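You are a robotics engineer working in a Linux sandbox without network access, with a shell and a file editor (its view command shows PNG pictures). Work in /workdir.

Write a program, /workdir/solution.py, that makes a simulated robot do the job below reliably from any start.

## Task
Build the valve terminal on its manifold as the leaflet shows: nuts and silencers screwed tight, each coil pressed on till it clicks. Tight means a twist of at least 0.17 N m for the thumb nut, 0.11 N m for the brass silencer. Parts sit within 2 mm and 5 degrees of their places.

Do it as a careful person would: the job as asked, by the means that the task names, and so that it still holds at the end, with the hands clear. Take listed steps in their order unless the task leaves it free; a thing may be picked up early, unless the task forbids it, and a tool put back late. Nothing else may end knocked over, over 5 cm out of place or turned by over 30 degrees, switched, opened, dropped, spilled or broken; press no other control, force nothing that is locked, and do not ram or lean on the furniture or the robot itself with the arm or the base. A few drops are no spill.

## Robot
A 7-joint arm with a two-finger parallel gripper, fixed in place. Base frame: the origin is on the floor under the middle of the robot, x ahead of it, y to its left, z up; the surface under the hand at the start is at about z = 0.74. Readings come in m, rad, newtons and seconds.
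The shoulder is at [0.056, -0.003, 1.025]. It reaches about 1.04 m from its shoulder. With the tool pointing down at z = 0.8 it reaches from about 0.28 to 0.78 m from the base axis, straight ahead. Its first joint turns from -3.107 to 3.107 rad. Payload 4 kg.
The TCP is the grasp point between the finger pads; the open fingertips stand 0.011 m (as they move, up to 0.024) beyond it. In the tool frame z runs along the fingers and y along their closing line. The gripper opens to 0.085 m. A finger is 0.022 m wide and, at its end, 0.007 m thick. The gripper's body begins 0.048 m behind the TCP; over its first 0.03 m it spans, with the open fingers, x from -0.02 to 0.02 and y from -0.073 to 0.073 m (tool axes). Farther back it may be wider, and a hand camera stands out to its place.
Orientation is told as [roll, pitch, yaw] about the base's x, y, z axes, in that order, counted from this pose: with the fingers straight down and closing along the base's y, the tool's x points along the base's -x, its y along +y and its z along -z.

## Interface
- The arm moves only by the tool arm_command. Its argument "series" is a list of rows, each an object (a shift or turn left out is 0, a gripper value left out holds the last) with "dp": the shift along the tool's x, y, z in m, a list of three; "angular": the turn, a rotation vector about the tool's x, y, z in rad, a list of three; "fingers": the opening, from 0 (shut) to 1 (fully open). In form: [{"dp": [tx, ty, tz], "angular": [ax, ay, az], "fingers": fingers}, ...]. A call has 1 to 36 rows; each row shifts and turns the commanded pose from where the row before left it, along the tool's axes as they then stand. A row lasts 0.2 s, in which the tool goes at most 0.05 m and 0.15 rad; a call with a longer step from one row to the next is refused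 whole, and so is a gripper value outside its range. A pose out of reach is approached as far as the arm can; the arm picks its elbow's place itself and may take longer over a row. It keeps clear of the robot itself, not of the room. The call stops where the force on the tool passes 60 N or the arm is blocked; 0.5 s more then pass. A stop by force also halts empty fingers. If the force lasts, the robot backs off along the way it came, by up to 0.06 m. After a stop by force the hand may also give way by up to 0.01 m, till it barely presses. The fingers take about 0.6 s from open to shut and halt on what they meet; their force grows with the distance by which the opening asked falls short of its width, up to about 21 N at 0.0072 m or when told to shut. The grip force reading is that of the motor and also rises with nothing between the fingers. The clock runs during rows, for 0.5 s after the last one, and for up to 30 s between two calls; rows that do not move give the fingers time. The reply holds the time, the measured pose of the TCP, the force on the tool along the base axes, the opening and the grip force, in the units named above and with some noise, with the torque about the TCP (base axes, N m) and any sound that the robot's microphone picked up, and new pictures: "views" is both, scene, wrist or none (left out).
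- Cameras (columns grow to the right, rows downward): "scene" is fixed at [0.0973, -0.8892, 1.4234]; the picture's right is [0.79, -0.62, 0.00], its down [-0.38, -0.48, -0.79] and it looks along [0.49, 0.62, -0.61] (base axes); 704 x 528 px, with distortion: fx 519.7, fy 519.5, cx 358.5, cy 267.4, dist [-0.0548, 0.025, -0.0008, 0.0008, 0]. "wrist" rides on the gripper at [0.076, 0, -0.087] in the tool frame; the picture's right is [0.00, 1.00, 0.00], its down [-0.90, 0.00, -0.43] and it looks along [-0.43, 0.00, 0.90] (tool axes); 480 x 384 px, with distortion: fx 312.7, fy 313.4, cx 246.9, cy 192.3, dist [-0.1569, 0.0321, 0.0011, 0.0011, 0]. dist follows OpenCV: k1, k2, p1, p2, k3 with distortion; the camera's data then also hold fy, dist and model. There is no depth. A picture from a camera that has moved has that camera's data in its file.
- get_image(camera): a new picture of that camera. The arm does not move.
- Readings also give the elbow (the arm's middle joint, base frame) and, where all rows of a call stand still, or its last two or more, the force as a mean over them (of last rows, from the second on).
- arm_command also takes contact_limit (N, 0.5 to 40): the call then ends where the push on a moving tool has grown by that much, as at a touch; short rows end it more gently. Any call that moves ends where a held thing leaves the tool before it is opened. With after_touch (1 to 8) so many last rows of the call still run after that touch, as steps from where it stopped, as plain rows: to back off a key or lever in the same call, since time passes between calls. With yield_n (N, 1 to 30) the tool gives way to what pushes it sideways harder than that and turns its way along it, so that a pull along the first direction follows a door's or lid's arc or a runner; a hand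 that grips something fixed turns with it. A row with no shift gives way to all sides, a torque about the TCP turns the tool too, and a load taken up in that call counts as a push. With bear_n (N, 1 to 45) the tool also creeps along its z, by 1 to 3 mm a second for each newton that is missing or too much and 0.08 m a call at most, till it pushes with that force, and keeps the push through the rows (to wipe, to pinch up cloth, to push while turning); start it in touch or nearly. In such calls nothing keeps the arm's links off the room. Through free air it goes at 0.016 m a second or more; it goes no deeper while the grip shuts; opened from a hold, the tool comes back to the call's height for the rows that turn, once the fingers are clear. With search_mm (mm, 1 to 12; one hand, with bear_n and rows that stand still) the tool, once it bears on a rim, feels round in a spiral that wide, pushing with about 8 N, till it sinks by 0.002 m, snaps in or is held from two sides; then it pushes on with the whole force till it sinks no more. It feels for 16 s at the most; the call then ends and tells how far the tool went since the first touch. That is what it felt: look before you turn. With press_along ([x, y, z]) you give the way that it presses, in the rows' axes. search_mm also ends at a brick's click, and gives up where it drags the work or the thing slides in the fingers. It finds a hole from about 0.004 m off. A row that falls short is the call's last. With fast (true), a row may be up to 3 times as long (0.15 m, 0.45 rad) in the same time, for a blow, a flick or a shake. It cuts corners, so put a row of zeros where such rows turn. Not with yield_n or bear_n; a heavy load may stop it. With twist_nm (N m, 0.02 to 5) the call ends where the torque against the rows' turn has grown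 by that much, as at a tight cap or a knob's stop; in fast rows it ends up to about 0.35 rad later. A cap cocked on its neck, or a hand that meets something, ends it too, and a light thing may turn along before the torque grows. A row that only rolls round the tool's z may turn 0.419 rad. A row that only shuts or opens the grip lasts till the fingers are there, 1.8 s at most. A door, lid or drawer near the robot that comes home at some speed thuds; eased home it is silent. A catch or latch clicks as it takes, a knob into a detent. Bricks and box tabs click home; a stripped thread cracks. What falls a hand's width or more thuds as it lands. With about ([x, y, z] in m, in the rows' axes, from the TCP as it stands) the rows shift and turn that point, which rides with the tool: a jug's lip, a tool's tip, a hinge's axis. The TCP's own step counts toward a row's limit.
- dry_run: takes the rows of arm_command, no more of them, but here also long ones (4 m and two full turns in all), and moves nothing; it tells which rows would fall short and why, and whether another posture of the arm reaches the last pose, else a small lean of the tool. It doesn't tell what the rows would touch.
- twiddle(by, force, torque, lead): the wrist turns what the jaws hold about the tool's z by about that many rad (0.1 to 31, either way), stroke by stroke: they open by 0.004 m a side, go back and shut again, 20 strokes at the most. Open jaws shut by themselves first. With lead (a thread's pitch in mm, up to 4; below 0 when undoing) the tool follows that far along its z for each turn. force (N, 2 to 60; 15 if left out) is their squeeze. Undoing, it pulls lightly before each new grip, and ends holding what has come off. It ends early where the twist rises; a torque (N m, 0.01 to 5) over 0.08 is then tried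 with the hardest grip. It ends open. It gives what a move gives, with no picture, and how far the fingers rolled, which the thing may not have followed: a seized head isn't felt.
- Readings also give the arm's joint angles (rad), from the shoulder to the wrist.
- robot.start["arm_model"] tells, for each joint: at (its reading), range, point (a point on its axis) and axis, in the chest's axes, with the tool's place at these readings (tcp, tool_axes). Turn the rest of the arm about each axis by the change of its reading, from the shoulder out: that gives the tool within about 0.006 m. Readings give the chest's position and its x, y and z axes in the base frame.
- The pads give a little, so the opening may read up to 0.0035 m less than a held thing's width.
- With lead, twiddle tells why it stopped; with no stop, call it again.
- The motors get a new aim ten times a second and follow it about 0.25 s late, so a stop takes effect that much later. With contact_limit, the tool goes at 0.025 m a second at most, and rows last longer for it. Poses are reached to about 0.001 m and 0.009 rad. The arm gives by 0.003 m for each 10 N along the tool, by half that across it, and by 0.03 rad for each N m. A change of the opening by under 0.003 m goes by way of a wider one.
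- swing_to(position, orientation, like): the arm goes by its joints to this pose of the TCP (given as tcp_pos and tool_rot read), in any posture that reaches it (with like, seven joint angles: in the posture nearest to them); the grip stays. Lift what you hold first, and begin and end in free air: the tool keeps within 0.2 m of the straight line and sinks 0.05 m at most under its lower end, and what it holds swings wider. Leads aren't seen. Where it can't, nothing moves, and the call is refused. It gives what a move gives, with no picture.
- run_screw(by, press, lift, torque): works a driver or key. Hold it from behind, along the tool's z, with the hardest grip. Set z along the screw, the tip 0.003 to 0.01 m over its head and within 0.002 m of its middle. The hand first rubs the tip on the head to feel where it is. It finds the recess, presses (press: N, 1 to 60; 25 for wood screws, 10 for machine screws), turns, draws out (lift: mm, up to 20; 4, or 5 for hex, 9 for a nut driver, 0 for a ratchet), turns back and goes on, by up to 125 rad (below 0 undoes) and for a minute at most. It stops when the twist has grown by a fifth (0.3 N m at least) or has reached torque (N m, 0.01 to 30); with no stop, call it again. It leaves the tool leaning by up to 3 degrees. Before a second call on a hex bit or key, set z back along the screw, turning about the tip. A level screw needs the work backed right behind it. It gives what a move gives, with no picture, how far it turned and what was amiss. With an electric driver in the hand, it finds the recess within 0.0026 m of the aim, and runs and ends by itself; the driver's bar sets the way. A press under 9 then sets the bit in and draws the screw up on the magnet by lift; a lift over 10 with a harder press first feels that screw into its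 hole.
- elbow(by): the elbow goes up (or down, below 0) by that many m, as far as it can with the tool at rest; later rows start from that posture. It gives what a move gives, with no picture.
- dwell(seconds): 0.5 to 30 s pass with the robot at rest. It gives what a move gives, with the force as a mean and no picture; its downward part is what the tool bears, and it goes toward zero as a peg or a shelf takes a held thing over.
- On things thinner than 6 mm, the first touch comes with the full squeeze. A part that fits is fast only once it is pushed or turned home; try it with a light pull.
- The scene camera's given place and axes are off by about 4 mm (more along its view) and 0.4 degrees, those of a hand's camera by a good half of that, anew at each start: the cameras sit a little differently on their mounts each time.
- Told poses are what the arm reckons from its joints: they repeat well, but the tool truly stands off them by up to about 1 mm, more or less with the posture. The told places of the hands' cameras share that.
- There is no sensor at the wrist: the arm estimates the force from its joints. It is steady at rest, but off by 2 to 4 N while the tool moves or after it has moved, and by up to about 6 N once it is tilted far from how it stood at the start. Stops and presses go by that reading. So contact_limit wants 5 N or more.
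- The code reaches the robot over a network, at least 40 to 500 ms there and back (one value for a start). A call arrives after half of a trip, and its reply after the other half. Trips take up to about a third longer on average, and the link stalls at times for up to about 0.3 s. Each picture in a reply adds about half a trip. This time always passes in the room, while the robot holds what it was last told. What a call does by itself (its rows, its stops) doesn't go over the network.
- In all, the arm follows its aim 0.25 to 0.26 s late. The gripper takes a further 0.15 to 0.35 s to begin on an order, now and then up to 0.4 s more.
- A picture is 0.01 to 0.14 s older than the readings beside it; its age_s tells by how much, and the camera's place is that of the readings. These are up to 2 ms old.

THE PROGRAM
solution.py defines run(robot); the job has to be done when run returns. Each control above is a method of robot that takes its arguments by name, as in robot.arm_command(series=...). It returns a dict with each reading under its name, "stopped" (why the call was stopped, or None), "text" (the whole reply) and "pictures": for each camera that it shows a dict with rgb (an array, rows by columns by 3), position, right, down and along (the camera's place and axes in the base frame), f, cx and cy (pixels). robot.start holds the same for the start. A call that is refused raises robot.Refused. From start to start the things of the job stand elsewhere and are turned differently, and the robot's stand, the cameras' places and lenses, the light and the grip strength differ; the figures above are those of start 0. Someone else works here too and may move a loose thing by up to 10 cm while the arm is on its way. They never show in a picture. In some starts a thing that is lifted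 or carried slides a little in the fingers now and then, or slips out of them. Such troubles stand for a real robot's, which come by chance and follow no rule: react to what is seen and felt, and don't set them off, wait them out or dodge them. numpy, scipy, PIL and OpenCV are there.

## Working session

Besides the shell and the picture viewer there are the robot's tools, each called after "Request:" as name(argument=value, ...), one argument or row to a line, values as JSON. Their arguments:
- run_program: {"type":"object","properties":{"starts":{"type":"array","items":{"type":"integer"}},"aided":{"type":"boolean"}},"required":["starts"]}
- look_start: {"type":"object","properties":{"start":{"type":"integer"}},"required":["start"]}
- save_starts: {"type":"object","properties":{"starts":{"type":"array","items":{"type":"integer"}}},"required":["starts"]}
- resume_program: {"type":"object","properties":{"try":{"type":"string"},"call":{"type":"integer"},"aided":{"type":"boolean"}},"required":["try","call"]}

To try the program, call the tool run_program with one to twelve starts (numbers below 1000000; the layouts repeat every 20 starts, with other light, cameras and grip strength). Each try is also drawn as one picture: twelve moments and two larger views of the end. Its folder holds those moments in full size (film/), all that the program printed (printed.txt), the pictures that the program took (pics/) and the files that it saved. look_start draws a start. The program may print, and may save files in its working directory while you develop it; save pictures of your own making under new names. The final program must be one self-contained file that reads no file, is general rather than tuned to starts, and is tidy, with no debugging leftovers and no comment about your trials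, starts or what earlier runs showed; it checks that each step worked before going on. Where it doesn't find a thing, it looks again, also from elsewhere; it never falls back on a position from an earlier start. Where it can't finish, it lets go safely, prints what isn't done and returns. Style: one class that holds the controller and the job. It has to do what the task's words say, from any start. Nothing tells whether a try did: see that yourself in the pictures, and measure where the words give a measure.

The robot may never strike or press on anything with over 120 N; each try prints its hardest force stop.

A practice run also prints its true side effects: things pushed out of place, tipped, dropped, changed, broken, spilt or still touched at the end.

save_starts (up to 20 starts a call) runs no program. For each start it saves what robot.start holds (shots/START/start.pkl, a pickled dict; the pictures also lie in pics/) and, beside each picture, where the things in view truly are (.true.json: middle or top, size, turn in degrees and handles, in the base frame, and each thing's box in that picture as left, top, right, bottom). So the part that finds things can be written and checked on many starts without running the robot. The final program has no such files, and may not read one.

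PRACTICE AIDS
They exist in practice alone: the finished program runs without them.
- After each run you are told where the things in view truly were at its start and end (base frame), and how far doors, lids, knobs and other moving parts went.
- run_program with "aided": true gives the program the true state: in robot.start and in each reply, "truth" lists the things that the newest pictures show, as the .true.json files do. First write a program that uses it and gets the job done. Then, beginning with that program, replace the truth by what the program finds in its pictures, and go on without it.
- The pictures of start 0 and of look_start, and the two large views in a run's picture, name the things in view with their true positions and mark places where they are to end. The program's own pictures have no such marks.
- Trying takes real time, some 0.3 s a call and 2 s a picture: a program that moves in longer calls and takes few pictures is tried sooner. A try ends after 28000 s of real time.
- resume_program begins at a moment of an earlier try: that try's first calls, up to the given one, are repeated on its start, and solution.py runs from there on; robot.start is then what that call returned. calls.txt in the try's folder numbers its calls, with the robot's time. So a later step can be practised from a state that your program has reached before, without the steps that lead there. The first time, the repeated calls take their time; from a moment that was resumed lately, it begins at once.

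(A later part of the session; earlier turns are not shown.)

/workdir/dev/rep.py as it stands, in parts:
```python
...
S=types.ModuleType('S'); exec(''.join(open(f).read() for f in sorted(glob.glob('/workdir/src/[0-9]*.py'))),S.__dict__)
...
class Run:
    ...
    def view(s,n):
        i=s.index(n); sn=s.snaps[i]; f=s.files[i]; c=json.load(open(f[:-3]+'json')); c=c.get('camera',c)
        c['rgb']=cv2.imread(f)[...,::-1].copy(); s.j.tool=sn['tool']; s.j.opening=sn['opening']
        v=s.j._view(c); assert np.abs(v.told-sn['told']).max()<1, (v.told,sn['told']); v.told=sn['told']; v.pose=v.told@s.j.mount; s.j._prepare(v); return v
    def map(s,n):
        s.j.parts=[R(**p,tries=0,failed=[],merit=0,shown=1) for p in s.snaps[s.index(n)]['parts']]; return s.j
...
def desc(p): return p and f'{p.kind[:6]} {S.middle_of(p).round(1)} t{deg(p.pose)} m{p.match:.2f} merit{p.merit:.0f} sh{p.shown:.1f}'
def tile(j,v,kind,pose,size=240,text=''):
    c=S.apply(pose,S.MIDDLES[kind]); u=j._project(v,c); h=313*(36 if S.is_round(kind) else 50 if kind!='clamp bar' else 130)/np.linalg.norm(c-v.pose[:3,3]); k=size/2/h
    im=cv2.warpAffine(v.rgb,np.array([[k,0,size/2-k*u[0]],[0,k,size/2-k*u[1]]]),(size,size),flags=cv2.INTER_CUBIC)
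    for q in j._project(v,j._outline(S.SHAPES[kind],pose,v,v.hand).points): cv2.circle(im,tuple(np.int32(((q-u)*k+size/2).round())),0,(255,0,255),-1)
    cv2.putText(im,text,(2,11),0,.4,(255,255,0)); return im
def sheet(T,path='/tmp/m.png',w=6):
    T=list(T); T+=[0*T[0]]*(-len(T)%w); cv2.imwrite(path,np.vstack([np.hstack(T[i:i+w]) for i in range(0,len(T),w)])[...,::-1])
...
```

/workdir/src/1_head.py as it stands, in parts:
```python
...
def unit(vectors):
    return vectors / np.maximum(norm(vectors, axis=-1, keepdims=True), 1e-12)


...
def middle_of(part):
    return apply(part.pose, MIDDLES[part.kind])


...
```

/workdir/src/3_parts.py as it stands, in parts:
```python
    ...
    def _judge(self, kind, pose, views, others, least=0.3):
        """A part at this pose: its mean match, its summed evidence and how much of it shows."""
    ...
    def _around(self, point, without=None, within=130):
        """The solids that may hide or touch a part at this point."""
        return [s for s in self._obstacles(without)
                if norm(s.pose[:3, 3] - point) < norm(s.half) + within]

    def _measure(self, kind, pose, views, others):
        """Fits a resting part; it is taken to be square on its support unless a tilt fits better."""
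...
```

```bash
cd /workdir; cat src/4_hand.py
```

```text
    # ------------------------------------------------------------------------ handling parts

    def _crowding(self, tool, width, opening, solids):
        """The cost of having the hand at a pose: the less room the more, endless without any."""
        if tool[2, 2] > -0.35 or not (self._reaches(tool) and self._reaches(tool @ shift(z=-HOVER))):
            return np.inf
        body = distance(solids, apply(tool, BODY_POINTS), 30.0).min()
        if body < 7:
            return np.inf
        shut = distance(solids, apply(tool, finger_points(width, 4)), 10.0).min()
        wide = finger_points(opening, 4) - np.array([0, 9, 28])[:, None, None] * Z
        gaps = distance(solids, apply(tool, wide), 10.0).min(1)
        if min(shut, gaps[0]) < -0.3 or gaps[1:].min() < 0.8:
            return np.inf
        wrist = self._wrist(tool)
        return (ramp(body, 22, 7) + (ramp(gaps, 8, 0) ** 2) @ (1.0, 1.5, 1.0) + ramp(shut, 3, 0)
                + 0.8 * ramp(wrist.span, 700, REACH) + ramp(wrist.swivel, 0.8, 1.8)
                + ramp(wrist.bend, 0.5, 0.28) + 0.08 * abs(wrist.roll)
                + ramp(abs(wrist.roll), 2.4, 2.85) + 4 * ramp(abs(wrist.roll), 2.8, 2.97))

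    def _approach(self, part, start, grip, solids):
        """The cheapest way to get a grip on a part that rests at `start`, or None."""
        body, best = placed(start, SHAPES[part.kind]), None
        poses = [start] if grip.rough else twins(part.kind, start)
        for (margin, skew, price), twin in product(APPROACHES, poses):
            if best and price >= best.cost or skew and (grip.rough or grip.width > 30):
                break
            twin = turn_about(apply(twin, grip.anchor), skew * Z) @ twin
            tool, opening = twin @ grip.pose, min(grip.width + margin, round(FULLY_OPEN))
            cost = price + self._crowding(tool, grip.width, opening, solids) + sum(
                2 * ramp(norm(tool[:3] - failed[:3], axis=0) @ (20, 20, 20, 1), 30, 0)
                for failed in part.failed)
            if cost < (best.cost if best else np.inf) and (not skew or (
                    distance(body, apply(tool, finger_points(opening, 4))).min() > 2.5
                    and distance(solids, apply(twin, SKINS[part.kind])).min() > -1)):
                best = Record(cost=cost, twin=inv(start) @ twin, opening=opening)
        return best

    def _planner(self, part, start, grips=None):
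        """A function that finds the cheapest grip to take a part from `start` to one of some goals."""
        here, approaches = self._around(start[:3, 3], part, 280), {}
        grips = sorted(GRIPS[part.kind] if grips is None else grips, key=lambda grip: grip.cost)

        def plan(goals, final=False):
            there, best = self._around(goals[0][:3, 3], part, 280), None
            for index, grip in enumerate(grips):
                if best and grip.cost >= best.cost or final and not grip.final:
                    continue
                if index not in approaches:
                    approaches[index] = self._approach(part, start, grip, here)
                approach = approaches[index]
                if not approach or best and grip.cost + approach.cost >= best.cost:
                    continue
                arrivals = [self._crowding(goal @ grip.pose, grip.width, grip.width + RELEASE, there)
                            for goal in goals]
                cost = grip.cost + approach.cost + min(arrivals)
                if cost < (best.cost if best else np.inf):
                    best = Record(cost=cost, grip=grip, twin=approach.twin, opening=approach.opening,
                                  goal=goals[int(np.argmin(arrivals))])
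            return best

        return plan

    def _study(self, part):
        """Looks closely at a loose part, from two sides unless it plainly stands upright."""
        middle, views = middle_of(part), []
        for _ in range(2):
            view = self._look(middle, 280 if part.kind == "clamp bar" else 205, unlike=views)
            views += [view] if view else []
            if views and part.pose[2, 2] > 0.9999 and part.tries < 1 and self._stays(part, views):
                break
        self._observe(views, middle)
        return views

    def _stays(self, part, views):
        """Whether the views show a part well and where it is thought to be."""
        middle = middle_of(part)
        fresh = self._measure(part.kind, part.pose, views, self._around(middle, part))
        return (fresh.shown > (0.3 if part.kind == "clamp bar" else 0.5) and fresh.match > max(0.8 * part.match - 0.05, 0.45)
                and norm(middle_of(fresh) - middle) < 3.5)

    def _pick(self, part, plan, views):
        """Grips and lifts a part as planned; False if it has moved or isn't in the fingers."""
        def target():
            return part.pose @ plan.twin @ plan.grip.pose

        arrived = self._travel(target() @ shift(z=-HOVER), plan.opening)
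        view = self._snap()
        if not (arrived and self._stays(part, [view])):
            part.failed.append(target())
            self._observe([view], middle_of(part))
            return False
        part.pose = self._measure(part.kind, part.pose, views + [view],
                                  self._around(middle_of(part), part)).pose
        tool = target()
        self._slide(tool @ shift(z=-HOVER + 5))
        self._slide(tool @ shift(z=1.5 * (part.kind == "seal plate")), 4.0, contact_limit=8)
        offset = (inv(tool) @ self.tool)[:3, 3]
        if offset[2] > (-1.5 if part.kind in FLAT_PARTS else -3.0):
            self._grip(0)
            if (1.5 if plan.grip.rough else plan.grip.width - 4.5) < self.opening < plan.grip.width + 2.5:
                offset = (inv(tool) @ self.tool)[:3, 3]
                self.held, part.width, part.anchor = part, self.opening, plan.grip.anchor
                part.grip = shift(-offset[0], 0, -offset[2]) @ inv(plan.grip.pose)
                self._slide(shift(z=28) @ self.aim, 8.0)
                return self._still_held()
            self._grip(plan.opening)
        part.failed.append(tool)
        self._slide(self.aim @ shift(z=-HOVER), 15.0)
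        self._observe([self._snap()], middle_of(part))
        return False

    def _still_held(self):
        """Whether a part is in the fingers; one that fell is looked for below."""
        part = self.held
        if part and self.reply["stopped"]:
            self._note(self.robot.dwell(seconds=1.0))
        if part and abs(self.opening - part.width) > min(4, part.width / 2):
            self.held = None
            part.pose = moved_to(part.pose, np.r_[self.tool[:2, 3], TABLE_HEIGHT])
            self._slide(shift(z=30) @ self.aim)
            self._lose(part)
        return self.held is not None

    def _lose(self, part):
        """Forgets where a part was thought to be, and looks for it about that place."""
        self._forget(part)
        self._search_near(part.kind, middle_of(part))

    def _measure_in_hand(self):
        """Finds how the held part sits in the fingers now."""
        part, view = self.held, self._snap()
        axes, expected = self.tool[:3, :3], self.tool @ part.grip
        anchor = apply(expected, part.anchor)
        downwards = unit(axes @ (axes[2] * (-1, 0, -1)))
        moves = np.array([across * axes[:, 0] + slid * downwards
                          for across in (0, -0.8, 0.8) for slid in np.arange(-5, 15, 0.8)])
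        trials = [self._best_move(part.kind, turn_about(anchor, pitch * axes[:, 1]) @ expected,
                                  moves, [view], 0.2)
                  for pitch in (0, -0.08, 0.08, -0.17, 0.17, -0.3, 0.3)]
        found = []
        for pose in (expected, max(trials, key=lambda trial: trial[1])[0]):
            pose = self._fit(part.kind, pose, [view], [], (1.5, 0.1, 0.3, 1e-3, 0.01, 3e-3),
                             (2.0, 1.5, 1.0, 1.0), axes)
            found.append(self._judge(part.kind, pose, [view], [], 0.1))
        best = found[1] if found[1].match > found[0].match + 0.05 else found[0]
        if best.match > 0.4:
            part.grip = inv(self.tool) @ best.pose

    def _carry(self, goal):
        """Brings the held part to a pose and measures it there; False if it doesn't get there."""
        arrived = self._travel(goal @ inv(self.held.grip))
        if self._still_held() and arrived:
            self._measure_in_hand()
        return self._still_held() and arrived

    def _height_over(self, goal):
        return apply(self.tool @ self.held.grip, self.held.anchor)[2] - apply(goal, self.held.anchor)[2]

    def _lower(self, goal, clear, limit=8):
        """Lowers the held part from `clear` above a pose till it touches.

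        Tells the height that is left, which is endless if the part has fallen.
        """
        tool = goal @ inv(self.held.grip)
        self._settle(shift(z=clear) @ tool)
        for depth in (3, 7, 11):
            if not (self._still_held() and self._slide(shift(z=-depth) @ tool, 2.5, contact_limit=limit)
                    and self._height_over(goal) < 1.2 - depth):
                break
        return self._height_over(goal) if self._still_held() else np.inf

    def _let_go(self, pose=None):
        """Opens the fingers a little and draws them off the held part."""
        part, self.held = self.held, None
        part.pose = self.tool @ part.grip if pose is None else pose
        self._grip(part.width + RELEASE)
        self._slide(self.aim @ shift(z=-HOVER), 12.0)
        return part

    def _free_spots(self, part):
        """A few spots on the bench's front where a part can be set down, the best first."""
        solids = [s for s in self._obstacles(part) if s is not self.fixtures["table"][0]]
        spots = apply(self.station, [(x, y, TABLE) for x in range(-230, -100, 20)
                                     for y in range(-360, 361, 20)])
        here = self.tool[:3, 3] if part is self.held else middle_of(part)
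        room = distance(solids, spots + 6 * Z, 75 + SHAPES[part.kind][0].half[0])
        worth = room - norm(spots - here, axis=1) / 14 - np.abs(norm(spots[:, :2], axis=1) - 500) / 4
        chosen = []
        for k in np.argsort(-worth):
            if room[k] > 40 and all(norm(spots[k] - spot) > 110 for spot in chosen):
                chosen.append(spots[k])
        return chosen[:3] or [spots[room.argmax()]]

    def _stands(self, part, spot, attitude=np.eye(4), yaws=np.arange(12) * PI / 6):
        """The freest poses of a part that rests on a spot; the yaws count from facing the robot."""
        centred = moved_to(attitude, 0) @ shift(*-MIDDLES[part.kind])
        foot = spot - apply(centred, SKINS[part.kind])[:, 2].min() * Z
        poses = [shift(*foot) @ turn((np.arctan2(-spot[1], -spot[0]) + yaw) * Z) @ centred
                 for yaw in yaws]
        solids = [s for s in self._around(spot, part, 150) if s.colour != "ground"]
        room = [distance(solids, apply(pose, SKINS[part.kind]), 12.0).min() for pose in poses]
        return [pose for pose, free in zip(poses, room) if free >= max(room) - 2]

    def _plan_restand(self, part):
        """A plan that takes a part to a free spot, or None.

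        There it stands upright, or lies so that it can be stood up next, or lies as it did.
        """
        kind, spots, plan_to = part.kind, self._free_spots(part), self._planner(part, part.pose)
        for spot in spots:
            plan = plan_to(self._stands(part, spot))
            if plan:
                return plan
        if kind not in FLAT_PARTS and part.pose[2, 2] < 0.7:
            on_side = turn(PI / 2 * Y) @ turn((not is_round(kind)) * PI / 2 * Z)
            for spot in spots:
                for halfway in self._stands(part, spot, on_side, SIDEWAYS):
                    plan = plan_to([halfway, halfway @ turn(PI * Z)])
                    if plan and self._planner(part, halfway)(self._stands(part, spot)):
                        return plan
        x, y, _ = part.pose[:3, 2 * is_round(kind)]
        righting = 0.4 * (kind in FLAT_PARTS) * turn_onto(part.pose[:3, 2], Z)
        attitude = turn(-np.arctan2(y, x) * Z) @ turn(righting) @ part.pose
        goals = self._stands(part, spots[0], attitude, SIDEWAYS)
        return plan_to(goals) or self._planner(part, part.pose, rough_grips(kind, part.pose))(goals)

    def _put_down(self, goal):
        if self._carry(shift(z=25) @ goal):
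            self._lower(goal, 20, 6)
            if self.held:
                self._let_go().failed.clear()

    def _set_aside(self):
        """Puts the held part down on a free spot: upright if its grip allows, else as it comes."""
        part, solids = self.held, self._obstacles()
        width, spots = round(part.width), self._free_spots(part)
        options = [(self._crowding(goal @ inv(part.grip), width, width + RELEASE, solids), goal)
                   for spot in spots for goal in self._stands(part, spot)]
        cost, goal = min(options, key=lambda option: option[0])
        if cost < np.inf:
            self._put_down(goal)
        if self.held:
            x, y, z = spots[0]
            self._travel(shift(x, y, z + 90) @ turn(np.arctan2(-y, -x) * Z) @ DOWN)
            self._slide(shift(z=-80) @ self.aim, 4.0, contact_limit=6)
        if self._still_held():
            self._lose(self._let_go())

    def _restand(self, part, views):
        """Moves a part to a free spot, upright or nearer to it; False if it can't be gripped."""
        plan = self._plan_restand(part)
        if plan and self._pick(part, plan, views):
            self._put_down(plan.goal)
        if self.held:
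            self._set_aside()
        return plan is not None

    def _make_room(self, part):
        """Moves away the nearest loose part that can be moved."""
        middle = middle_of(part)
        for other in sorted(self._loose(), key=lambda other: norm(middle_of(other) - middle)):
            if other is not part and norm(middle_of(other) - middle) < 110:
                views = self._study(other)
                if self._is_known(other) and self._restand(other, views):
                    return

    def _survey(self, dx=0.0, dy=0.0, span=310):
        views = [self._look(apply(self.station, (x + dx, y + dy, TABLE)), span) for x, y in SURVEY]
        return [view for view in views if view]

    def _search_near(self, kind, point):
        """Looks from several sides for a part that has gone missing about a point."""
        known, views = list(self.parts), []
        for span in (270, 270, 340, 220):
            if self._missing(kind):
                view = self._look(point, span, unlike=views)
                views += [view] if view else []
                self._discover(kind, views, fallen=len(views) > 1)
                if len(views) == 1:
                    self.parts = known + [p for p in self.parts[len(known):] if p.match > GOOD_MATCH]

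    def _search_bench(self, kind):
        """Looks for a part over the whole bench, from new places each time."""
        for dx, dy, span in ((0, 0, 310), (70, 90, 280), (-60, -80, 280), (110, -60, 250)):
            views = self._survey(dx, dy, span)
            self._observe(views)
            self._discover(kind, views, fallen=True)
            if self._loose(kind):
                return
        raise Unfinished(f"no {kind} was found")

    def _choose(self, kind, seat):
        """The loose part to take next: one on the manifold first, else a plain and near one."""
        def cost(part):
            x, y, _ = apply(inv(self.station), middle_of(part))
            return (part.tries + 3 * ramp(part.match, GOOD_MATCH, 0.5) - part.pose[2, 2]
                    + norm(middle_of(part) - seat[:3, 3]) / 1000 - 5 * (abs(x) < 65 and abs(y) < 185))

        if not self._loose(kind):
            self._search_bench(kind)
        return min(self._loose(kind), key=cost)

    def _fetch(self, kind, seat):
        """Takes a part of this kind in a grip fit for the seat; gives the pose that it goes to."""
        for _ in range(14):
            part = self._choose(kind, seat)
            part.tries += 0.4
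            views = self._study(part)
            if self._is_known(part):
                plan = self._planner(part, part.pose)(twins(kind, seat), final=True)
                if plan and self._pick(part, plan, views):
                    return plan.goal
                if not plan and not self._restand(part, views):
                    part.tries += 1
                    self._make_room(part)
            if not self._is_known(part):
                self._search_near(kind, middle_of(part))
        raise Unfinished(f"no {kind} could be picked up")
```

```bash
cd /workdir; cat src/5_job.py; cat dev/harness.py; cat dev/rep.py dev/pics.py dev/seg.sh dev/tr.sh dev/build.sh
```

```text
    # ------------------------------------------------------------------------ fitting parts

    def _feel_for(self, seat):
        """Lowers the held part onto its seat, and tries close around where it meets a rim."""
        meets, rests = LEAD_IN[self.held.kind]
        clear = meets - rests + 3
        for dx, dy in PROBES:
            height = self._lower(shift(dx, dy, rests) @ seat, clear)
            if height < 2.2 or not self.held:
                break
            clear = height + 2.5
        return height < 2.2

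    def _feed(self, seat, fasten):
        """Feeds the held part onto its pins, stud or port; False if it doesn't go on."""
        above = shift(z=LEAD_IN[self.held.kind][0] + 14) @ seat
        for _ in range(2):
            self.clicked = False
            if not self._carry(above):
                return False
            if self._feel_for(seat) and (not fasten or fasten()):
                return True
            if self._still_held():
                self._slide(shift(z=-self._height_over(above)) @ self.aim, 6.0)
            if not self._still_held():
                return False
        return False

    def _is_seated(self, part):
        """Whether pictures show a part where it was set."""
        middle, views = middle_of(part), [self._snap()]
        others = self._around(middle, part)
        for attempt in range(2):
            pose = self._fit(part.kind, part.pose, views, others, (2, 2, 0.3, 0.005, 0.005, 0.05),
                             (2.5, 1.5, 1))
            found = self._judge(part.kind, pose, views, others)
            if found.match > 0.45 and norm(middle_of(found) - middle) < 2.5:
                return True
            if attempt == 0:
                view = self._look(middle, 205, unlike=views)
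                views += [view] if view else []
        return False

    def _place(self, kind, seat, fasten=None):
        """Brings a part of this kind onto a seat, made fast by `fasten`; it is still held."""
        for _ in range(7):
            goal = self._fetch(kind, seat)
            if self._feed(goal, fasten):
                return goal
            if self.held:
                self._set_aside()
                self._search_near(kind, seat[:3, 3])
        raise Unfinished(f"no {kind} would go onto its seat")

    def _lay(self, kind, seat):
        """Lays a part that only rests on its pins or studs."""
        for _ in range(4):
            part = self._let_go(self._place(kind, seat))
            if self._is_seated(part):
                part.built = True
                return
            self._lose(part)
        raise Unfinished(f"the {kind} doesn't stay on its seat")

    def _holds_fast(self):
        """Whether the held part resists a light pull."""
        rest, push = self.tool[2, 3], max(self.reply["contact_force"][2], 0)
        self._slide(shift(z=2.5 + GIVE * push) @ self.aim, 1.0)
        rise = self.tool[2, 3] - rest
        self._slide(shift(z=-2.5) @ self.aim, 1.0)
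        return rise < 1.0

    def _press_home(self):
        """Presses the held coil on till it clicks."""
        for limit in (8, 11, 14):
            if not self.clicked:
                self._slide(shift(z=-5) @ self.aim, 1.0, contact_limit=limit)
        return self.clicked or self._holds_fast()

    def _press_on(self, seat):
        coil = self._let_go(self._place("solenoid coil", seat, self._press_home))
        coil.built = True
        self._confirm(coil)

    def _start_thread(self):
        """Turns the held part till it has caught its thread, and notes how far it has to go."""
        part, start = self.held, self.tool[2, 3]
        for _ in range(2):
            self._roll(self._wrist(self.aim).roll + STROKE / 2, PITCH)
            if self._holds_fast():
                part.to_go = LEAD_IN[part.kind][1] - (start - self.tool[2, 3])
                return True
            self._roll(-STROKE)
        return False

    def _turning_pose(self, part, yaw):
        thread = THREADS[part.kind]
        return moved_to(turn(yaw * Z) @ DOWN,
                        part.pose[:3, 3] + (thread.tips + fingertip(thread.width)) * Z)

    def _regrip(self, part, stroke):
        """Opens, winds the wrist back for a stroke and takes a threaded part again."""
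        width = THREADS[part.kind].width
        self._grip(width + 6)
        self._roll(self._wrist(self.aim).roll - stroke / 2)
        self._slide(self._turning_pose(part, self._lean_and_yaw(self.aim)[1]))
        self._grip(0)
        if abs(self.opening - width) > 3:
            raise Unfinished(f"the {part.kind} isn't on its thread any more")

    def _screw_on(self, kind, seat):
        """Screws a part on till it is just clear of its seat."""
        goal = self._place(kind, seat, self._start_thread)
        part = self.held
        part.pose, part.built = goal, True
        angle = 2 * PI * (part.to_go - 0.5) / PITCH
        strokes = int(angle / STROKE) + 1
        for _ in range(strokes):
            self._regrip(part, angle / strokes)
            self._roll(angle / strokes, PITCH)
        return self._let_go(goal)

    def _tighten(self, part, strokes=2):
        """Turns a part with the hardest grip till the fingers slip, and measures its twist."""
        thread = THREADS[part.kind]
        tool = self._turning_pose(part, np.arctan2(part.pose[1, 3], part.pose[0, 3]) + PI)
        if not self._travel(tool @ shift(z=-HOVER), thread.width + 8):
            raise Unfinished(f"the arm doesn't get to the {part.kind}")
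        self._settle(tool @ shift(z=-HOVER + 10))
        self._slide(tool, 4.0, contact_limit=8)
        for _ in range(4):
            for _ in range(strokes):
                self._regrip(part, STROKE)
                self._roll(STROKE, PITCH / 2, 0.2)
            self._regrip(part, 2.0)
            reply = self.robot.twiddle(by=1.0, force=60, torque=1.1 * thread.twist, lead=PITCH)
            self._note(reply)
            self.aim = self.tool.copy()
            if "rose to the torque" in reply["text"]:
                break
            strokes = 1
        else:
            self.doubts.append(f"a {part.kind} slips in the fingers before it bears its twist")
        self._grip(thread.width + RELEASE)
        self._slide(self.aim @ shift(z=-HOVER), 12.0)
        self._confirm(part)

    def _confirm(self, part):
        if not self._is_seated(part):
            self.doubts.append(f"a {part.kind} is fast, but doesn't show squarely on its seat")

    # ------------------------------------------------------------------------ the job

    def _seat(self, x, y, z, yaw=0.0):
        return self.station @ shift(x, y, z) @ turn(yaw * Z)

    def _find_things(self):
        self._take_stock(self._find_station() + self._survey())

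    def _lay_seals(self):
        for y in PLACES:
            self._lay("seal plate", self._seat(0, y, 0))

    def _lay_valves(self):
        for y, kind in zip(PLACES, VALVE_ORDER):
            self._lay(kind, self._seat(0, y, 4))

    def _lay_bar(self):
        self._lay("clamp bar", self._seat(-10, 0, 30, PI / 2))

    def _screw_nuts(self):
        """Both nuts are run down before either is tightened, as one alone would tip the bar."""
        first, second = (self._screw_on("thumb nut", self._seat(x, y, 38)) for x, y in STUDS)
        self._tighten(second)
        self._tighten(first)
        self._tighten(second, strokes=1)

    def _press_coils(self):
        for y, kind in zip(PLACES, VALVE_ORDER):
            if "valve" in kind:
                self._press_on(self._seat(19, y, 30))

    def _screw_silencers(self):
        for x, y in PORTS:
            self._tighten(self._screw_on("brass silencer", self._seat(x, y, -7)))

    def _withdraw(self):
        """Sets down what the hand holds, and takes the hand up and away from the work."""
        if self.held and not self.held.built:
            self._set_aside()
        if self.held:
            self._let_go()
        self._go_home()

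    def work(self):
        steps = [("finding the manifold and the parts", self._find_things),
                 ("the seal plates", self._lay_seals),
                 ("the valves and the blanking block", self._lay_valves),
                 ("the clamp bar", self._lay_bar),
                 ("the thumb nuts", self._screw_nuts),
                 ("the solenoid coils", self._press_coils),
                 ("the brass silencers", self._screw_silencers)]
        try:
            while steps:
                steps[0][1]()
                del steps[0]
        except (Unfinished, self.robot.Refused) as trouble:
            print(f"Stopped: {trouble}. Not done: {', '.join(name for name, _ in steps)}.")
        try:
            self._withdraw()
        except self.robot.Refused as trouble:
            print(f"The hand couldn't be taken clear: {trouble}")
        for doubt in self.doubts:
            print(f"Not confirmed: {doubt}.")
        if not steps and not self.doubts:
            print("The valve terminal is built.")


def run(robot):
    ValveTerminalJob(robot).work()


import pickle, base64, zlib, traceback, time as _time
STATE = None
class Proxy:
    def __init__(s, r): s.r = r; s.n = 0; s.start = r.start; s.Refused = r.Refused; s.truth = []; s.trace = open('trace.txt', 'w')
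    def __getattr__(s, k):
        f = getattr(s.r, k)
        def g(**a):
            s.n += 1; r = f(**a)
            if r.get('truth'): s.truth = r['truth']
            if k != 'get_image':
                opts = {q: v for q, v in a.items() if q != 'series'}
                print(s.n, k, len(a.get('series', [])), opts or '', f"t{r['time']:.1f}", (np.array(r['tcp_pos']) * 1000).round(1), 'r', np.round(r['tool_rot'], 2), 'F', r['contact_force'], f"w{r['width'] * 1000:.1f}", 'j', np.round(r['joint angles'], 2), 'STOP' if r['stopped'] else '', file=s.trace, flush=True)
            extra = [l[:90] for l in r['text'].split('\n') if l and not l.startswith(('time','tcp_pos','tool_rot','contact_force','width','grasp_force','joint','elbow','chest','torque','mean force','truth','picture','age'))]
            if k != 'get_image' and extra and not (k == 'elbow' or 'changed by as much' in extra[0] and len(extra) == 1): print('     !', s.n, k, extra)
            return r
        return g
def deg(p): return round(float(np.degrees(np.arccos(np.clip(p[2, 2], -1, 1)))), 1)
class Dev(ValveTerminalJob):
    def __init__(s, robot):
        s.tiles = []; s.saved = []; s.events = []; s.quiet = 0; s.fits = []
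        super().__init__(robot)
    def say(s, *a): print(f'[{s.robot.n} {s.reply["time"]:.0f}]', *a)
    def event(s, *a): s.say(*a); s.events.append(f'{s.robot.n} ' + ' '.join(map(str, a)))
    def true(s, kind, c):
        T = [t for t in s.robot.truth if t['name'] == kind]
        if not T: return ''
        t = min(T, key=lambda t: norm(np.array(t['centre']) * 1000 - c)); e = np.array(t['centre']) * 1000 - c
        return f'true{e.round(1)} t{t["tilt"]}' if norm(e) < 30 else ''
    def tile(s, v, kind, pose, text, size=200):
        c = apply(pose, MIDDLES[kind]); u = s._project(v, c); h = 313 * (26 if is_round(kind) else 45 if kind != 'clamp bar' else 110) / norm(c - v.pose[:3, 3]); k = size / 2 / h
        im = cv2.warpAffine(v.rgb, np.array([[k, 0, size / 2 - k * u[0]], [0, k, size / 2 - k * u[1]]]), (size, size), flags=cv2.INTER_CUBIC)
        for q in s._project(v, s._outline(SHAPES[kind], pose, v, v.hand).points): cv2.circle(im, tuple(np.int32(((q - u) * k + size / 2).round())), 0, (255, 0, 255), -1)
        cv2.putText(im, f'{s.robot.n} {text}', (2, 11), 0, .4, (255, 255, 0)); s.tiles.append(im)
    def _snap(s):
        s.view = super()._snap(); v = s.view
        s.saved.append(dict(n=s.robot.n, tool=s.tool, told=v.told, opening=s.opening, k=len(s.saved) + 1, truth=s.robot.truth, held=s.held and (s.held.kind, s.held.grip, s.held.anchor),
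                            parts=[dict(kind=p.kind, pose=p.pose, match=p.match, built=p.built) for p in s.parts]))
        return v
    def _take_stock(s, *a):
        super()._take_stock(*a); s.say('stock', [(p.kind[:5], round(float(p.match), 2), deg(p.pose)) for p in s.parts if p.match < .7 or deg(p.pose) > 0], len(s.parts)); s.check('stock')
        if len(s.parts) != 19: s.event('STOCK', len(s.parts))
    def told(s, part, p, what):
        s.say('plan', part.kind, middle_of(part).round(), 'tilt', deg(part.pose), f'm{part.match:.2f}', what, p and f'c{p.cost:.1f} w{p.grip.width}/{p.opening} a{p.grip.anchor.round()} lean{180-deg(part.pose @ p.twin @ p.grip.pose):.0f}>{180-deg(p.goal @ p.grip.pose):.0f} g{deg(p.goal):.0f}' + ' ROUGH' * p.grip.rough)
        return p
    def _planner(s, part, *a):
        f = super()._planner(part, *a)
        return lambda goals, final=False: s.told(part, f(goals, final), 'final') if final else f(goals)
    def _plan_restand(s, part):
        p = s.told(part, super()._plan_restand(part), 'stage')
        if p and p.grip.rough: s.event('ROUGH', part.kind)
        return p
    def _pick(s, part, plan, views):
        s.picking = part; ok = super()._pick(part, plan, views)
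        s.say('pick', ok, f'w{s.opening:.1f}', ok and (part.grip @ plan.grip.pose)[:3, 3].round(1))
        if not ok: s.event('NOPICK', part.kind)
        return ok
    def _stays(s, part, views):
        ok = super()._stays(part, views)
        if getattr(s, 'picking', None) is part: s.tile(s.view, part.kind, part.pose, 'pick'); s.picking = None; s.say('  hover', ok, s.true(part.kind, middle_of(part)))
        return ok
    def _grip(s, w):
        z = s.reply['contact_force'][2], bool(s.reply['stopped']); super()._grip(w)
        if w == 0 and not s.held and not s.quiet: s.say('  shut', f'w{s.opening:.1f} g{s.reply["grasp_force"]} tip{s.tool[2, 3] - fingertip(s.opening):.1f}', z, s.reply['contact_force'])
    def _measure_in_hand(s):
        part = s.held; g = part.grip; r = super()._measure_in_hand()
        d = lambda pose: np.r_[apply(inv(s.tool) @ pose, part.anchor) - apply(g, part.anchor), np.degrees(rotation_of(inv(s.tool) @ pose @ inv(g)))].round(1)
        s.say('  hand', f'{s._judge(part.kind, s.tool @ part.grip, [s.view], [], .1).match:.2f}', d(s.tool @ part.grip)[[0, 2, 4]], s.true(part.kind, apply(s.tool @ part.grip, MIDDLES[part.kind])))
        s.tile(s.view, part.kind, s.tool @ part.grip, 'hand')
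    def _lower(s, goal, *a):
        h = super()._lower(goal, *a)
        if not s.held: return h
        s.say('  lower', round(h, 1), 'xy', (s.tool @ s.held.grip - goal)[:2, 3].round(1), s.reply['contact_force'], bool(s.reply['stopped']))
        if h > 2.2: s.event('HIGH', s.held.kind, round(h, 1))
        return h
    def _is_seated(s, part):
        ok = super()._is_seated(part); s.tile(s.view, part.kind, part.pose, 'seat'); m = middle_of(part); others = s._around(m, part)
        pose = s._fit(part.kind, part.pose, [s.view], others, (2, 2, 0.3, 0.005, 0.005, 0.05), (2.5, 1.5, 1)); f = s._judge(part.kind, pose, [s.view], others)
        s.say('seated', ok, round(float(f.match), 2), (middle_of(f) - m).round(1), s.true(part.kind, m))
        if not ok: s.event('UNSEATED', part.kind)
        return ok
    def _lose(s, part):
        s.event('LOST', part.kind, apply(inv(s.station), s.tool[:3, 3]).round()); super()._lose(part)
    def _search_near(s, kind, point):
        if not s._missing(kind): return
        known = list(s.parts); super()._search_near(kind, point)
        new = [p for p in s.parts if not any(p is q for q in known)]
        s.event('NEAR', kind, [(apply(inv(s.station), middle_of(p)).round().tolist(), deg(p.pose), round(float(p.match), 2), s.true(p.kind, middle_of(p))) for p in new])
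        for p in new: s.tile(s.view, p.kind, p.pose, 'found')
    def _go_home(s):
        s.event('HOME', np.round(s.reply['joint angles'], 1), s.reply['stopped'] or ''); return super()._go_home()
    def _set_aside(s):
        s.event('ASIDE', s.held.kind); return super()._set_aside()
    def _search_bench(s, kind):
        s.event('SEARCH', kind); return super()._search_bench(kind)
    def _make_room(s, part):
        s.event('ROOM', part.kind); return super()._make_room(part)
    def _holds_fast(s):
        z = s.tool[2, 3]; f = s.reply['contact_force'][2]; ok = super()._holds_fast(); s.say('  pull', ok, f, s.reply['contact_force'][2], round(s.tool[2, 3] - z, 1))
        if not ok: s.event('NOTFAST', s.held.kind)
        return ok
    def _start_thread(s):
        ok = super()._start_thread(); s.say('  thread', ok, ok and round(s.held.to_go, 2)); return ok
    def _press_home(s):
        if not s.clicked: s.event('NOCLICK')
        return super()._press_home()
    def _tighten(s, part, *a, **k):
        s.quiet = 1; n = s.robot.n; super()._tighten(part, *a, **k); s.quiet = 0; s.check('tight')
    def _confirm(s, part):
        super()._confirm(part)
        if part.kind == 'solenoid coil': s.check('coil')
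    def _done(s, kind, seat):
        for p in s.parts:
            if p.built and p.kind == kind and norm(p.pose[:3, 3] - seat[:3, 3]) < 12: return p
    def _lay(s, kind, seat):
        if not s._done(kind, seat): super()._lay(kind, seat); s.check(kind)
    def _press_on(s, seat):
        if not s._done('solenoid coil', seat): super()._press_on(seat)
    def _screw_on(s, kind, seat):
        p = s._done(kind, seat)
        if not p: p = super()._screw_on(kind, seat); s.check(kind)
        return p
    def _screw_nuts(s):
        if not any(p.built and p.kind == 'solenoid coil' for p in s.parts): super()._screw_nuts()
    def check(s, name):
        s.say('CHECK', name)
        keep = {k: getattr(s, k) for k in ('mount', 'white', 'station', 'fixtures', 'parts')}
        pickle.dump(keep, open(f'state{s.robot.n}.pkl', 'wb'))
    def _find_things(s):
        if STATE: vars(s).update(pickle.loads(zlib.decompress(base64.b64decode(STATE))))
        else: super()._find_things()
    def finish(s):
        for k in range(0, len(s.tiles), 40):
            T = s.tiles[k:k + 40]; T += [0 * T[0]] * (-len(T) % 8)
            cv2.imwrite(f'tiles{k // 40}.png', np.vstack([np.hstack(T[i:i + 8]) for i in range(0, len(T), 8)])[..., ::-1])
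        pickle.dump(dict(snaps=s.saved, **{k: getattr(s, k) for k in ('mount', 'white', 'station', 'fixtures')}), open('snaps.pkl', 'wb'))
def run(robot):
    np.set_printoptions(precision=2, suppress=True, linewidth=200)
    j = Dev(Proxy(robot))
    try: main(j)
    except BaseException: traceback.print_exc(file=__import__('sys').stdout); j.events.append('CRASH')
    j.finish(); j.say('END', f'cpu {_time.process_time():.0f}'); print(' ' * 2600); print('; '.join(j.events)[-700:], j.doubts, sum(p.built for p in j.parts))
def main(j):
    j.work()
"""Rebuild views and the map from a try's snaps.pkl."""
import pickle,sys,glob,json,cv2,time,numpy as np,types
sys.path.insert(0,'/workdir')
S=types.ModuleType('S'); exec(''.join(open(f).read() for f in sorted(glob.glob('/workdir/src/[0-9]*.py'))),S.__dict__)
from types import SimpleNamespace as R
np.set_printoptions(suppress=True,precision=2,linewidth=200)
class Run:
    def __init__(s,name):
        s.dir='/workdir/runs/'+name; s.d=d=pickle.load(open(s.dir+'/snaps.pkl','rb')); s.snaps=d['snaps']
        s.files=sorted(glob.glob(s.dir+'/pics/*wrist.png'),key=lambda f:int(f.split('/')[-1].split('_')[0]))[-len(s.snaps):]
        s.j=j=S.ValveTerminalJob.__new__(S.ValveTerminalJob); j.held=None; j.parts=[]
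        for k in ('mount','white','station','fixtures'): setattr(j,k,d[k])
    def index(s,n): return min(range(len(s.snaps)),key=lambda i:abs(s.snaps[i]['n']-n))
    def view(s,n):
        i=s.index(n); sn=s.snaps[i]; f=s.files[i]; c=json.load(open(f[:-3]+'json')); c=c.get('camera',c)
        c['rgb']=cv2.imread(f)[...,::-1].copy(); s.j.tool=sn['tool']; s.j.opening=sn['opening']
        v=s.j._view(c); assert np.abs(v.told-sn['told']).max()<1, (v.told,sn['told']); v.told=sn['told']; v.pose=v.told@s.j.mount; s.j._prepare(v); return v
    def map(s,n):
        s.j.parts=[R(**p,tries=0,failed=[],merit=0,shown=1) for p in s.snaps[s.index(n)]['parts']]; return s.j
def deg(p): return round(float(np.degrees(np.arccos(np.clip(p[2,2],-1,1)))),1)
def desc(p): return p and f'{p.kind[:6]} {S.middle_of(p).round(1)} t{deg(p.pose)} m{p.match:.2f} merit{p.merit:.0f} sh{p.shown:.1f}'
def tile(j,v,kind,pose,size=240,text=''):
    c=S.apply(pose,S.MIDDLES[kind]); u=j._project(v,c); h=313*(36 if S.is_round(kind) else 50 if kind!='clamp bar' else 130)/np.linalg.norm(c-v.pose[:3,3]); k=size/2/h
    im=cv2.warpAffine(v.rgb,np.array([[k,0,size/2-k*u[0]],[0,k,size/2-k*u[1]]]),(size,size),flags=cv2.INTER_CUBIC)
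    for q in j._project(v,j._outline(S.SHAPES[kind],pose,v,v.hand).points): cv2.circle(im,tuple(np.int32(((q-u)*k+size/2).round())),0,(255,0,255),-1)
    cv2.putText(im,text,(2,11),0,.4,(255,255,0)); return im
def sheet(T,path='/tmp/m.png',w=6):
    T=list(T); T+=[0*T[0]]*(-len(T)%w); cv2.imwrite(path,np.vstack([np.hstack(T[i:i+w]) for i in range(0,len(T),w)])[...,::-1])
_init=Run.__init__
def _fresh(s,name):
    _init(s,name); j=s.j; j.fixtures['manifold']=S.placed(j.station,S.MANIFOLD); j.fixtures['neighbours']=S.placed(j.station,S.NEIGHBOURS)
Run.__init__=_fresh
"""pics.py run:n run:n ... -> sheet of wrist pictures nearest to call n"""
from rep import *
T=[]; runs={}
for a in sys.argv[1:]:
    name,n=a.split(':'); r=runs.setdefault(name,None) or Run(name); runs[name]=r
    i=r.index(int(n)); im=cv2.imread(r.files[i])[...,::-1].copy(); cv2.putText(im,f'{name[-7:]} {r.snaps[i]["n"]}',(2,14),0,.5,(255,0,255),2); T.append(im)
sheet(T,w=3)
#!/bin/bash
# seg.sh run from to : log lines with call numbers in range
python - "$@" <<'PY'
import sys,re
r,a,b=sys.argv[1],int(sys.argv[2]),int(sys.argv[3])
n=0
for l in open(f'/workdir/runs/{r}/printed.txt'):
    m=re.match(r'\s*(?:\[|! )(\d+)',l)
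    if m: n=int(m.group(1))
    if a<=n<=b and l.strip(): print(l.rstrip()[:230])
PY
#!/bin/bash
awk -v a=$2 -v b=$3 '$1>=a && $1<=b' /workdir/runs/$1/trace.txt | cut -c1-210 | sed 's/arm_command/ac/; s/ j \[.*\]//'
#!/bin/bash
# usage: build.sh [extra.py|-] [state.pkl]   -> dev solution with logging
cd /workdir
cat src/[0-9]*.py dev/harness.py > solution.py
if [ -n "$1" ] && [ "$1" != "-" ]; then cat $1 >> solution.py; fi
if [ -n "$2" ]; then python -c "
import base64,zlib,sys
print('STATE=%r'%base64.b64encode(zlib.compress(open('$2','rb').read())).decode())" >> solution.py; fi
python -m pyflakes solution.py 2>/dev/null | head; python -c "import ast;ast.parse(open('solution.py').read())"
```

```bash
cd /workdir; dev/seg.sh 022_start42 300 520 | cut -c1-200 | head -120
```

```text
[301 507]   hand 0.81 [ 0.3  0.1 -0. ]
[305 512]   lower 0.4 xy [0.5 0.2] [-0.7, -0.1, 6.7] False
[308 518]   pull True 8.3 1.4 0.0
[308 518]   thread True 5.0
[340 599] CHECK thumb nut
[347 611] plan thumb nut [ 422. -131.  749.] tilt 180.0 m0.79 final None
[347 611] plan thumb nut [ 422. -131.  749.] tilt 180.0 m0.79 stage c12.5 w24/42 a[3. 0. 7.] lean60>30 g90
[350 634]   hover True
[353 640]   shut w23.0 g37.2 tip738.3 (1.4, False) [0.6, 4.4, 1.2]
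[354 642] pick True w23.0 [-0.   0.   0.9]
[357 648]   hand 0.43 [ 0.5 -0.2 -4.4]
[362 656]   lower 1.1 xy [0.2 0. ] [-1.2, 2.3, 1.1] False
[370 669] plan thumb nut [ 369. -201.  752.] tilt 90.0 m0.84 final None
[370 669] plan thumb nut [ 369. -201.  752.] tilt 90.0 m0.84 stage c6.0 w24/42 a[ 0.  0. 12.] lean45>45 g0
[373 681]   hover False
[373 681] pick False w42.5 False
[373 681] NOPICK thumb nut
[376 689] NEAR thumb nut [([-186.0, -362.0, -14.0], 90.0, 0.7, '')]
[382 699] plan thumb nut [ 369. -201.  752.] tilt 90.0 m0.77 final None
[382 699] plan thumb nut [ 369. -201.  752.] tilt 90.0 m0.77 stage c6.0 w24/42 a[ 0.  0. 12.] lean45>45 g0
[385 717]   hover False
[385 717] pick False w42.5 False
[385 717] NOPICK thumb nut
[388 724] NEAR thumb nut [([-185.0, -363.0, -8.0], 90.0, 0.73, '')]
[394 734] plan thumb nut [ 369. -201.  752.] tilt 90.0 m0.82 final None
[394 734] plan thumb nut [ 369. -201.  752.] tilt 90.0 m0.82 stage c6.0 w24/42 a[ 0.  0. 12.] lean45>45 g0
[397 751]   hover False
[397 751] pick False w42.5 False
[397 751] NOPICK thumb nut
[409 774] plan thumb nut [ 369. -201.  752.] tilt 90.0 m0.86 final None
[409 774] plan thumb nut [ 369. -201.  752.] tilt 90.0 m0.86 stage c6.0 w24/42 a[ 0.  0. 12.] lean45>45 g0
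[412 789]   hover False
[412 789] pick False w42.1 False
[412 789] NOPICK thumb nut
[415 796] NEAR thumb nut [([-187.0, -364.0, -6.0], 90.0, 0.77, '')]
[421 807] plan thumb nut [ 369. -201.  752.] tilt 90.0 m0.86 final None
[421 807] plan thumb nut [ 369. -201.  752.] tilt 90.0 m0.86 stage c6.0 w24/42 a[ 0.  0. 12.] lean45>45 g0
[424 825]   hover False
[424 825] pick False w42.5 False
[424 825] NOPICK thumb nut
[427 833] NEAR thumb nut [([-189.0, -364.0, -18.0], 77.9, 0.68, '')]
[433 843] plan thumb nut [ 369. -201.  753.] tilt 88.9 m0.86 final None
[433 843] plan thumb nut [ 369. -201.  753.] tilt 88.9 m0.86 stage c5.3 w24/42 a[ 0.  0. 12.] lean44>45 g0
[436 861]   hover False
[436 861] pick False w42.5 False
[436 861] NOPICK thumb nut
[439 868] NEAR thumb nut [([-190.0, -363.0, -16.0], 64.7, 0.71, '')]
[445 879] plan thumb nut [ 369. -201.  752.] tilt 90.0 m0.90 final None
[445 879] plan thumb nut [ 369. -201.  752.] tilt 90.0 m0.90 stage c6.0 w24/42 a[ 0.  0. 12.] lean45>45 g0
[448 893]   hover False
[448 893] pick False w42.5 False
[448 893] NOPICK thumb nut
[451 900] NEAR thumb nut [([-188.0, -364.0, -8.0], 90.0, 0.76, '')]
[458 912] plan thumb nut [ 369. -201.  752.] tilt 90.0 m0.87 final None
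[458 912] plan thumb nut [ 369. -201.  752.] tilt 90.0 m0.87 stage c6.1 w24/42 a[ 0.  0. 12.] lean45>45 g0
[461 929]   hover False
[461 929] pick False w42.1 False
[461 929] NOPICK thumb nut
[464 936] NEAR thumb nut [([-190.0, -362.0, -18.0], 80.0, 0.82, '')]
[470 946] plan thumb nut [ 370. -201.  752.] tilt 90.0 m0.83 final None
[470 946] plan thumb nut [ 370. -201.  752.] tilt 90.0 m0.83 stage c6.0 w24/42 a[ 0.  0. 12.] lean45>45 g0
[473 960]   hover False
[473 960] pick False w42.1 False
[473 960] NOPICK thumb nut
[476 967] NEAR thumb nut [([-188.0, -360.0, -22.0], 90.0, 0.88, '')]
[483 979] plan thumb nut [ 369. -201.  752.] tilt 90.0 m0.81 final None
[483 979] plan thumb nut [ 369. -201.  752.] tilt 90.0 m0.81 stage c6.0 w24/42 a[ 0.  0. 12.] lean45>45 g0
[486 995]   hover False
[486 995] pick False w42.5 False
[486 995] NOPICK thumb nut
[489 1002] NEAR thumb nut [([-186.0, -369.0, -3.0], 76.6, 0.79, ''), ([-53.0, -171.0, -18.0], 96.3, 0.72, '')]
[501 1027] plan thumb nut [ 369. -201.  752.] tilt 90.0 m0.81 final None
[501 1027] plan thumb nut [ 369. -201.  752.] tilt 90.0 m0.81 stage c6.0 w24/42 a[ 0.  0. 12.] lean45>45 g0
[504 1043]   hover False
[504 1043] pick False w42.5 False
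[504 1043] NOPICK thumb nut
[507 1050] NEAR thumb nut [([-186.0, -368.0, -4.0], 75.8, 0.73, '')]
Stopped: no thumb nut could be picked up. Not done: the thumb nuts, the solenoid coils, the brass silencers.
[507 1050] HOME [-0.7  0.3 -0.1  1.9  0.1  0.9 -0.5]
[509 1057] END cpu 213
 0.77, '')]; 424 NOPICK thumb nut; 427 NEAR thumb nut [([-189.0, -364.0, -18.0], 77.9, 0.68, '')]; 436 NOPICK thumb nut; 439 NEAR thumb nut [([-190.0, -363.0, -16.0], 64.7, 0.71, '')]; 448 NOPICK thum
```

```bash
cd /workdir; grep -n "thumb nut" runs/022_start45/printed.txt | cut -c1-220 | head -80
```

```text
119:[335 608] plan thumb nut [556. -59. 757.] tilt 0.0 m0.73 final c0.6 w24/42 a[ 0.  0. 10.] lean0>0 g0
127:[383 723] CHECK thumb nut
128:[387 729] plan thumb nut [419. -86. 749.] tilt 0.0 m0.82 final c0.9 w24/42 a[ 0.  0. 10.] lean0>0 g0
133:[397 749] LOST thumb nut [ -75. -100.   88.]
134:[400 752] NEAR thumb nut [([-145.0, -186.0, -25.0], 180.0, 0.89, '')]
135:[406 763] plan thumb nut [414.  24. 749.] tilt 180.0 m0.80 final None
136:[406 763] plan thumb nut [414.  24. 749.] tilt 180.0 m0.80 stage c11.9 w24/42 a[3. 0. 7.] lean60>30 g90
142:[430 848] plan thumb nut [408. 211. 752.] tilt 90.0 m0.80 final None
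143:[430 848] plan thumb nut [408. 211. 752.] tilt 90.0 m0.80 stage c6.4 w24/42 a[ 0.  0. 12.] lean45>45 g0
146:[433 873] NOPICK thumb nut
147:[436 880] NEAR thumb nut [([-152.0, 0.0, -22.0], 90.0, 0.81, '')]
148:[442 895] plan thumb nut [408. 211. 752.] tilt 90.0 m0.83 final None
149:[442 895] plan thumb nut [408. 211. 752.] tilt 90.0 m0.83 stage c6.4 w24/42 a[ 0.  0. 12.] lean45>45 g0
152:[445 923] NOPICK thumb nut
153:[448 931] NEAR thumb nut [([-146.0, 1.0, -6.0], 90.0, 0.73, '')]
154:[454 944] plan thumb nut [408. 211. 752.] tilt 90.0 m0.84 final None
155:[454 944] plan thumb nut [408. 211. 752.] tilt 90.0 m0.84 stage c6.4 w24/42 a[ 0.  0. 12.] lean45>45 g0
158:[457 968] NOPICK thumb nut
159:[460 975] NEAR thumb nut [([-149.0, 0.0, -14.0], 90.0, 0.71, '')]
160:[466 990] plan thumb nut [408. 211. 752.] tilt 90.0 m0.87 final None
161:[466 990] plan thumb nut [408. 211. 752.] tilt 90.0 m0.87 stage c6.5 w24/42 a[ 0.  0. 12.] lean45>45 g0
164:[470 1016] NOPICK thumb nut
165:[473 1023] NEAR thumb nut [([-152.0, 0.0, -22.0], 90.0, 0.76, '')]
166:[479 1038] plan thumb nut [408. 211. 752.] tilt 90.0 m0.84 final None
167:[479 1038] plan thumb nut [408. 211. 752.] tilt 90.0 m0.84 stage c6.4 w24/42 a[ 0.  0. 12.] lean45>45 g0
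170:[482 1062] NOPICK thumb nut
171:[485 1069] NEAR thumb nut [([-149.0, 1.0, -14.0], 90.0, 0.77, '')]
172:[491 1085] plan thumb nut [408. 211. 752.] tilt 90.0 m0.83 final None
173:[491 1085] plan thumb nut [408. 211. 752.] tilt 90.0 m0.83 stage c6.4 w24/42 a[ 0.  0. 12.] lean45>45 g0
176:[495 1112] NOPICK thumb nut
177:[498 1119] NEAR thumb nut [([-149.0, 0.0, -14.0], 90.0, 0.78, '')]
178:[504 1134] plan thumb nut [408. 211. 752.] tilt 90.0 m0.87 final None
179:[504 1134] plan thumb nut [408. 211. 752.] tilt 90.0 m0.87 stage c6.5 w24/42 a[ 0.  0. 12.] lean45>45 g0
182:[508 1155] NOPICK thumb nut
183:[511 1163] NEAR thumb nut [([-152.0, 0.0, -22.0], 90.0, 0.85, '')]
184:[517 1176] plan thumb nut [408. 211. 752.] tilt 90.0 m0.91 final None
185:[517 1176] plan thumb nut [408. 211. 752.] tilt 90.0 m0.91 stage c6.4 w24/42 a[ 0.  0. 12.] lean45>45 g0
188:[520 1198] NOPICK thumb nut
189:[523 1206] NEAR thumb nut [([-146.0, 1.0, -5.0], 90.0, 0.73, '')]
190:[529 1221] plan thumb nut [408. 211. 752.] tilt 90.0 m0.84 final None
191:[529 1221] plan thumb nut [408. 211. 752.] tilt 90.0 m0.84 stage c6.4 w24/42 a[ 0.  0. 12.] lean45>45 g0
194:[533 1246] NOPICK thumb nut
195:[536 1254] NEAR thumb nut [([-146.0, 3.0, -5.0], 90.0, 0.82, '')]
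196:[542 1268] plan thumb nut [408. 211. 752.] tilt 90.0 m0.85 final None
197:[542 1268] plan thumb nut [408. 211. 752.] tilt 90.0 m0.85 stage c6.4 w24/42 a[ 0.  0. 12.] lean45>45 g0
200:[545 1291] NOPICK thumb nut
201:[548 1299] NEAR thumb nut [([-152.0, 0.0, -22.0], 90.0, 0.74, '')]
202:[554 1312] plan thumb nut [408. 211. 752.] tilt 90.0 m0.91 final None
203:[554 1312] plan thumb nut [408. 211. 752.] tilt 90.0 m0.91 stage c6.4 w24/42 a[ 0.  0. 12.] lean45>45 g0
206:[558 1336] NOPICK thumb nut
207:[561 1343] NEAR thumb nut [([-149.0, 0.0, -14.0], 90.0, 0.69, '')]
208:[567 1358] plan thumb nut [408. 211. 752.] tilt 90.0 m0.86 final None
209:[567 1358] plan thumb nut [408. 211. 752.] tilt 90.0 m0.86 stage c6.4 w24/42 a[ 0.  0. 12.] lean45>45 g0
212:[571 1380] NOPICK thumb nut
213:[574 1387] NEAR thumb nut [([-144.0, 0.0, -2.0], 90.0, 0.72, '')]
214:[580 1399] plan thumb nut [408. 211. 752.] tilt 90.0 m0.80 final None
215:[580 1399] plan thumb nut [408. 211. 752.] tilt 90.0 m0.80 stage c6.4 w24/42 a[ 0.  0. 12.] lean45>45 g0
218:[584 1423] NOPICK thumb nut
219:[587 1431] NEAR thumb nut [([-145.0, 1.0, -3.0], 90.0, 0.71, '')]
220:Stopped: no thumb nut could be picked up. Not done: the thumb nuts, the solenoid coils, the brass silencers.
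224:PICK thumb nut; 498 NEAR thumb nut [([-149.0, 0.0, -14.0], 90.0, 0.78, '')]; 508 NOPICK thumb nut; 511 NEAR thumb nut [([-152.0, 0.0, -22.0], 90.0, 0.85, '')]; 520 NOPICK thumb nut; 523 NEAR thumb nut [([-146.0, 1.0,
```

```bash
cd /workdir/dev; export OMP_NUM_THREADS=1 OPENBLAS_NUM_THREADS=1; cat > /tmp/h1.py <<'E'
import sys; sys.path.insert(0,'/workdir/dev')
from rep import *
T=[]
for name,ns in (('022_start42',(373,385,397)),('022_start45',(433,445,457))):
    r=Run(name)
    for n in ns:
        j=r.map(n); v=r.view(n)
        p=[p for p in j.parts if p.kind=='thumb nut' and not p.built]
        p=p[-1]
        o=j._around(S.middle_of(p),p)
        a=j._judge(p.kind,p.pose,[v],o); f=j._measure(p.kind,p.pose,[v],o)
        print(name,n,desc(p),'| judge',desc(a),'| fresh',desc(f), 'axis.sight',p.pose[:3,2]@S.unit(p.pose[:3,3]-v.pose[:3,3]))
        T+=[cv2.resize(v.rgb,(300,240))[:, 30:270], tile(j,v,p.kind,p.pose)]
sheet(T,w=6)
E
timeout 200 python /tmp/h1.py
```

```text
022_start42 373 thumb  [ 369.3 -200.9  751.9] t90.0 m0.84 merit0 sh1.0 | judge thumb  [ 369.3 -200.9  751.9] t90.0 m0.27 merit11 sh1.0 | fresh thumb  [ 371.8 -200.1  751.9] t90.0 m0.35 merit25 sh1.0 axis.sight -0.9545076062122543
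022_start42 385 thumb  [ 369.1 -201.3  751.9] t90.0 m0.77 merit0 sh1.0 | judge thumb  [ 369.1 -201.3  751.9] t90.0 m0.26 merit10 sh1.0 | fresh thumb  [ 372.3 -199.6  751.9] t90.0 m0.36 merit27 sh1.0 axis.sight -0.9537478608035224
022_start42 397 thumb  [ 369.3 -201.   751.8] t90.0 m0.82 merit0 sh1.0 | judge thumb  [ 369.3 -201.   751.8] t90.0 m0.36 merit20 sh1.0 | fresh thumb  [ 371.5 -199.9  751.8] t90.0 m0.41 merit29 sh1.0 axis.sight -0.9523651100543421
022_start45 433 thumb  [407.6 211.  751.7] t90.0 m0.80 merit0 sh1.0 | judge thumb  [407.6 211.  751.7] t90.0 m0.43 merit21 sh1.0 | fresh thumb  [408.2 212.6 751.7] t90.0 m0.47 merit28 sh1.0 axis.sight -0.9577079049161075
022_start45 445 thumb  [407.8 210.7 751.7] t90.0 m0.83 merit0 sh1.0 | judge thumb  [407.8 210.7 751.7] t90.0 m0.39 merit18 sh1.0 | fresh thumb  [408.6 213.2 751.7] t90.0 m0.44 merit24 sh1.0 axis.sight -0.9581553080840687
022_start45 457 thumb  [407.7 211.1 751.7] t90.0 m0.84 merit0 sh1.0 | judge thumb  [407.7 211.1 751.7] t90.0 m0.45 merit24 sh1.0 | fresh thumb  [408.3 212.  751.7] t90.0 m0.45 merit24 sh1.0 axis.sight -0.9575662613716761
```

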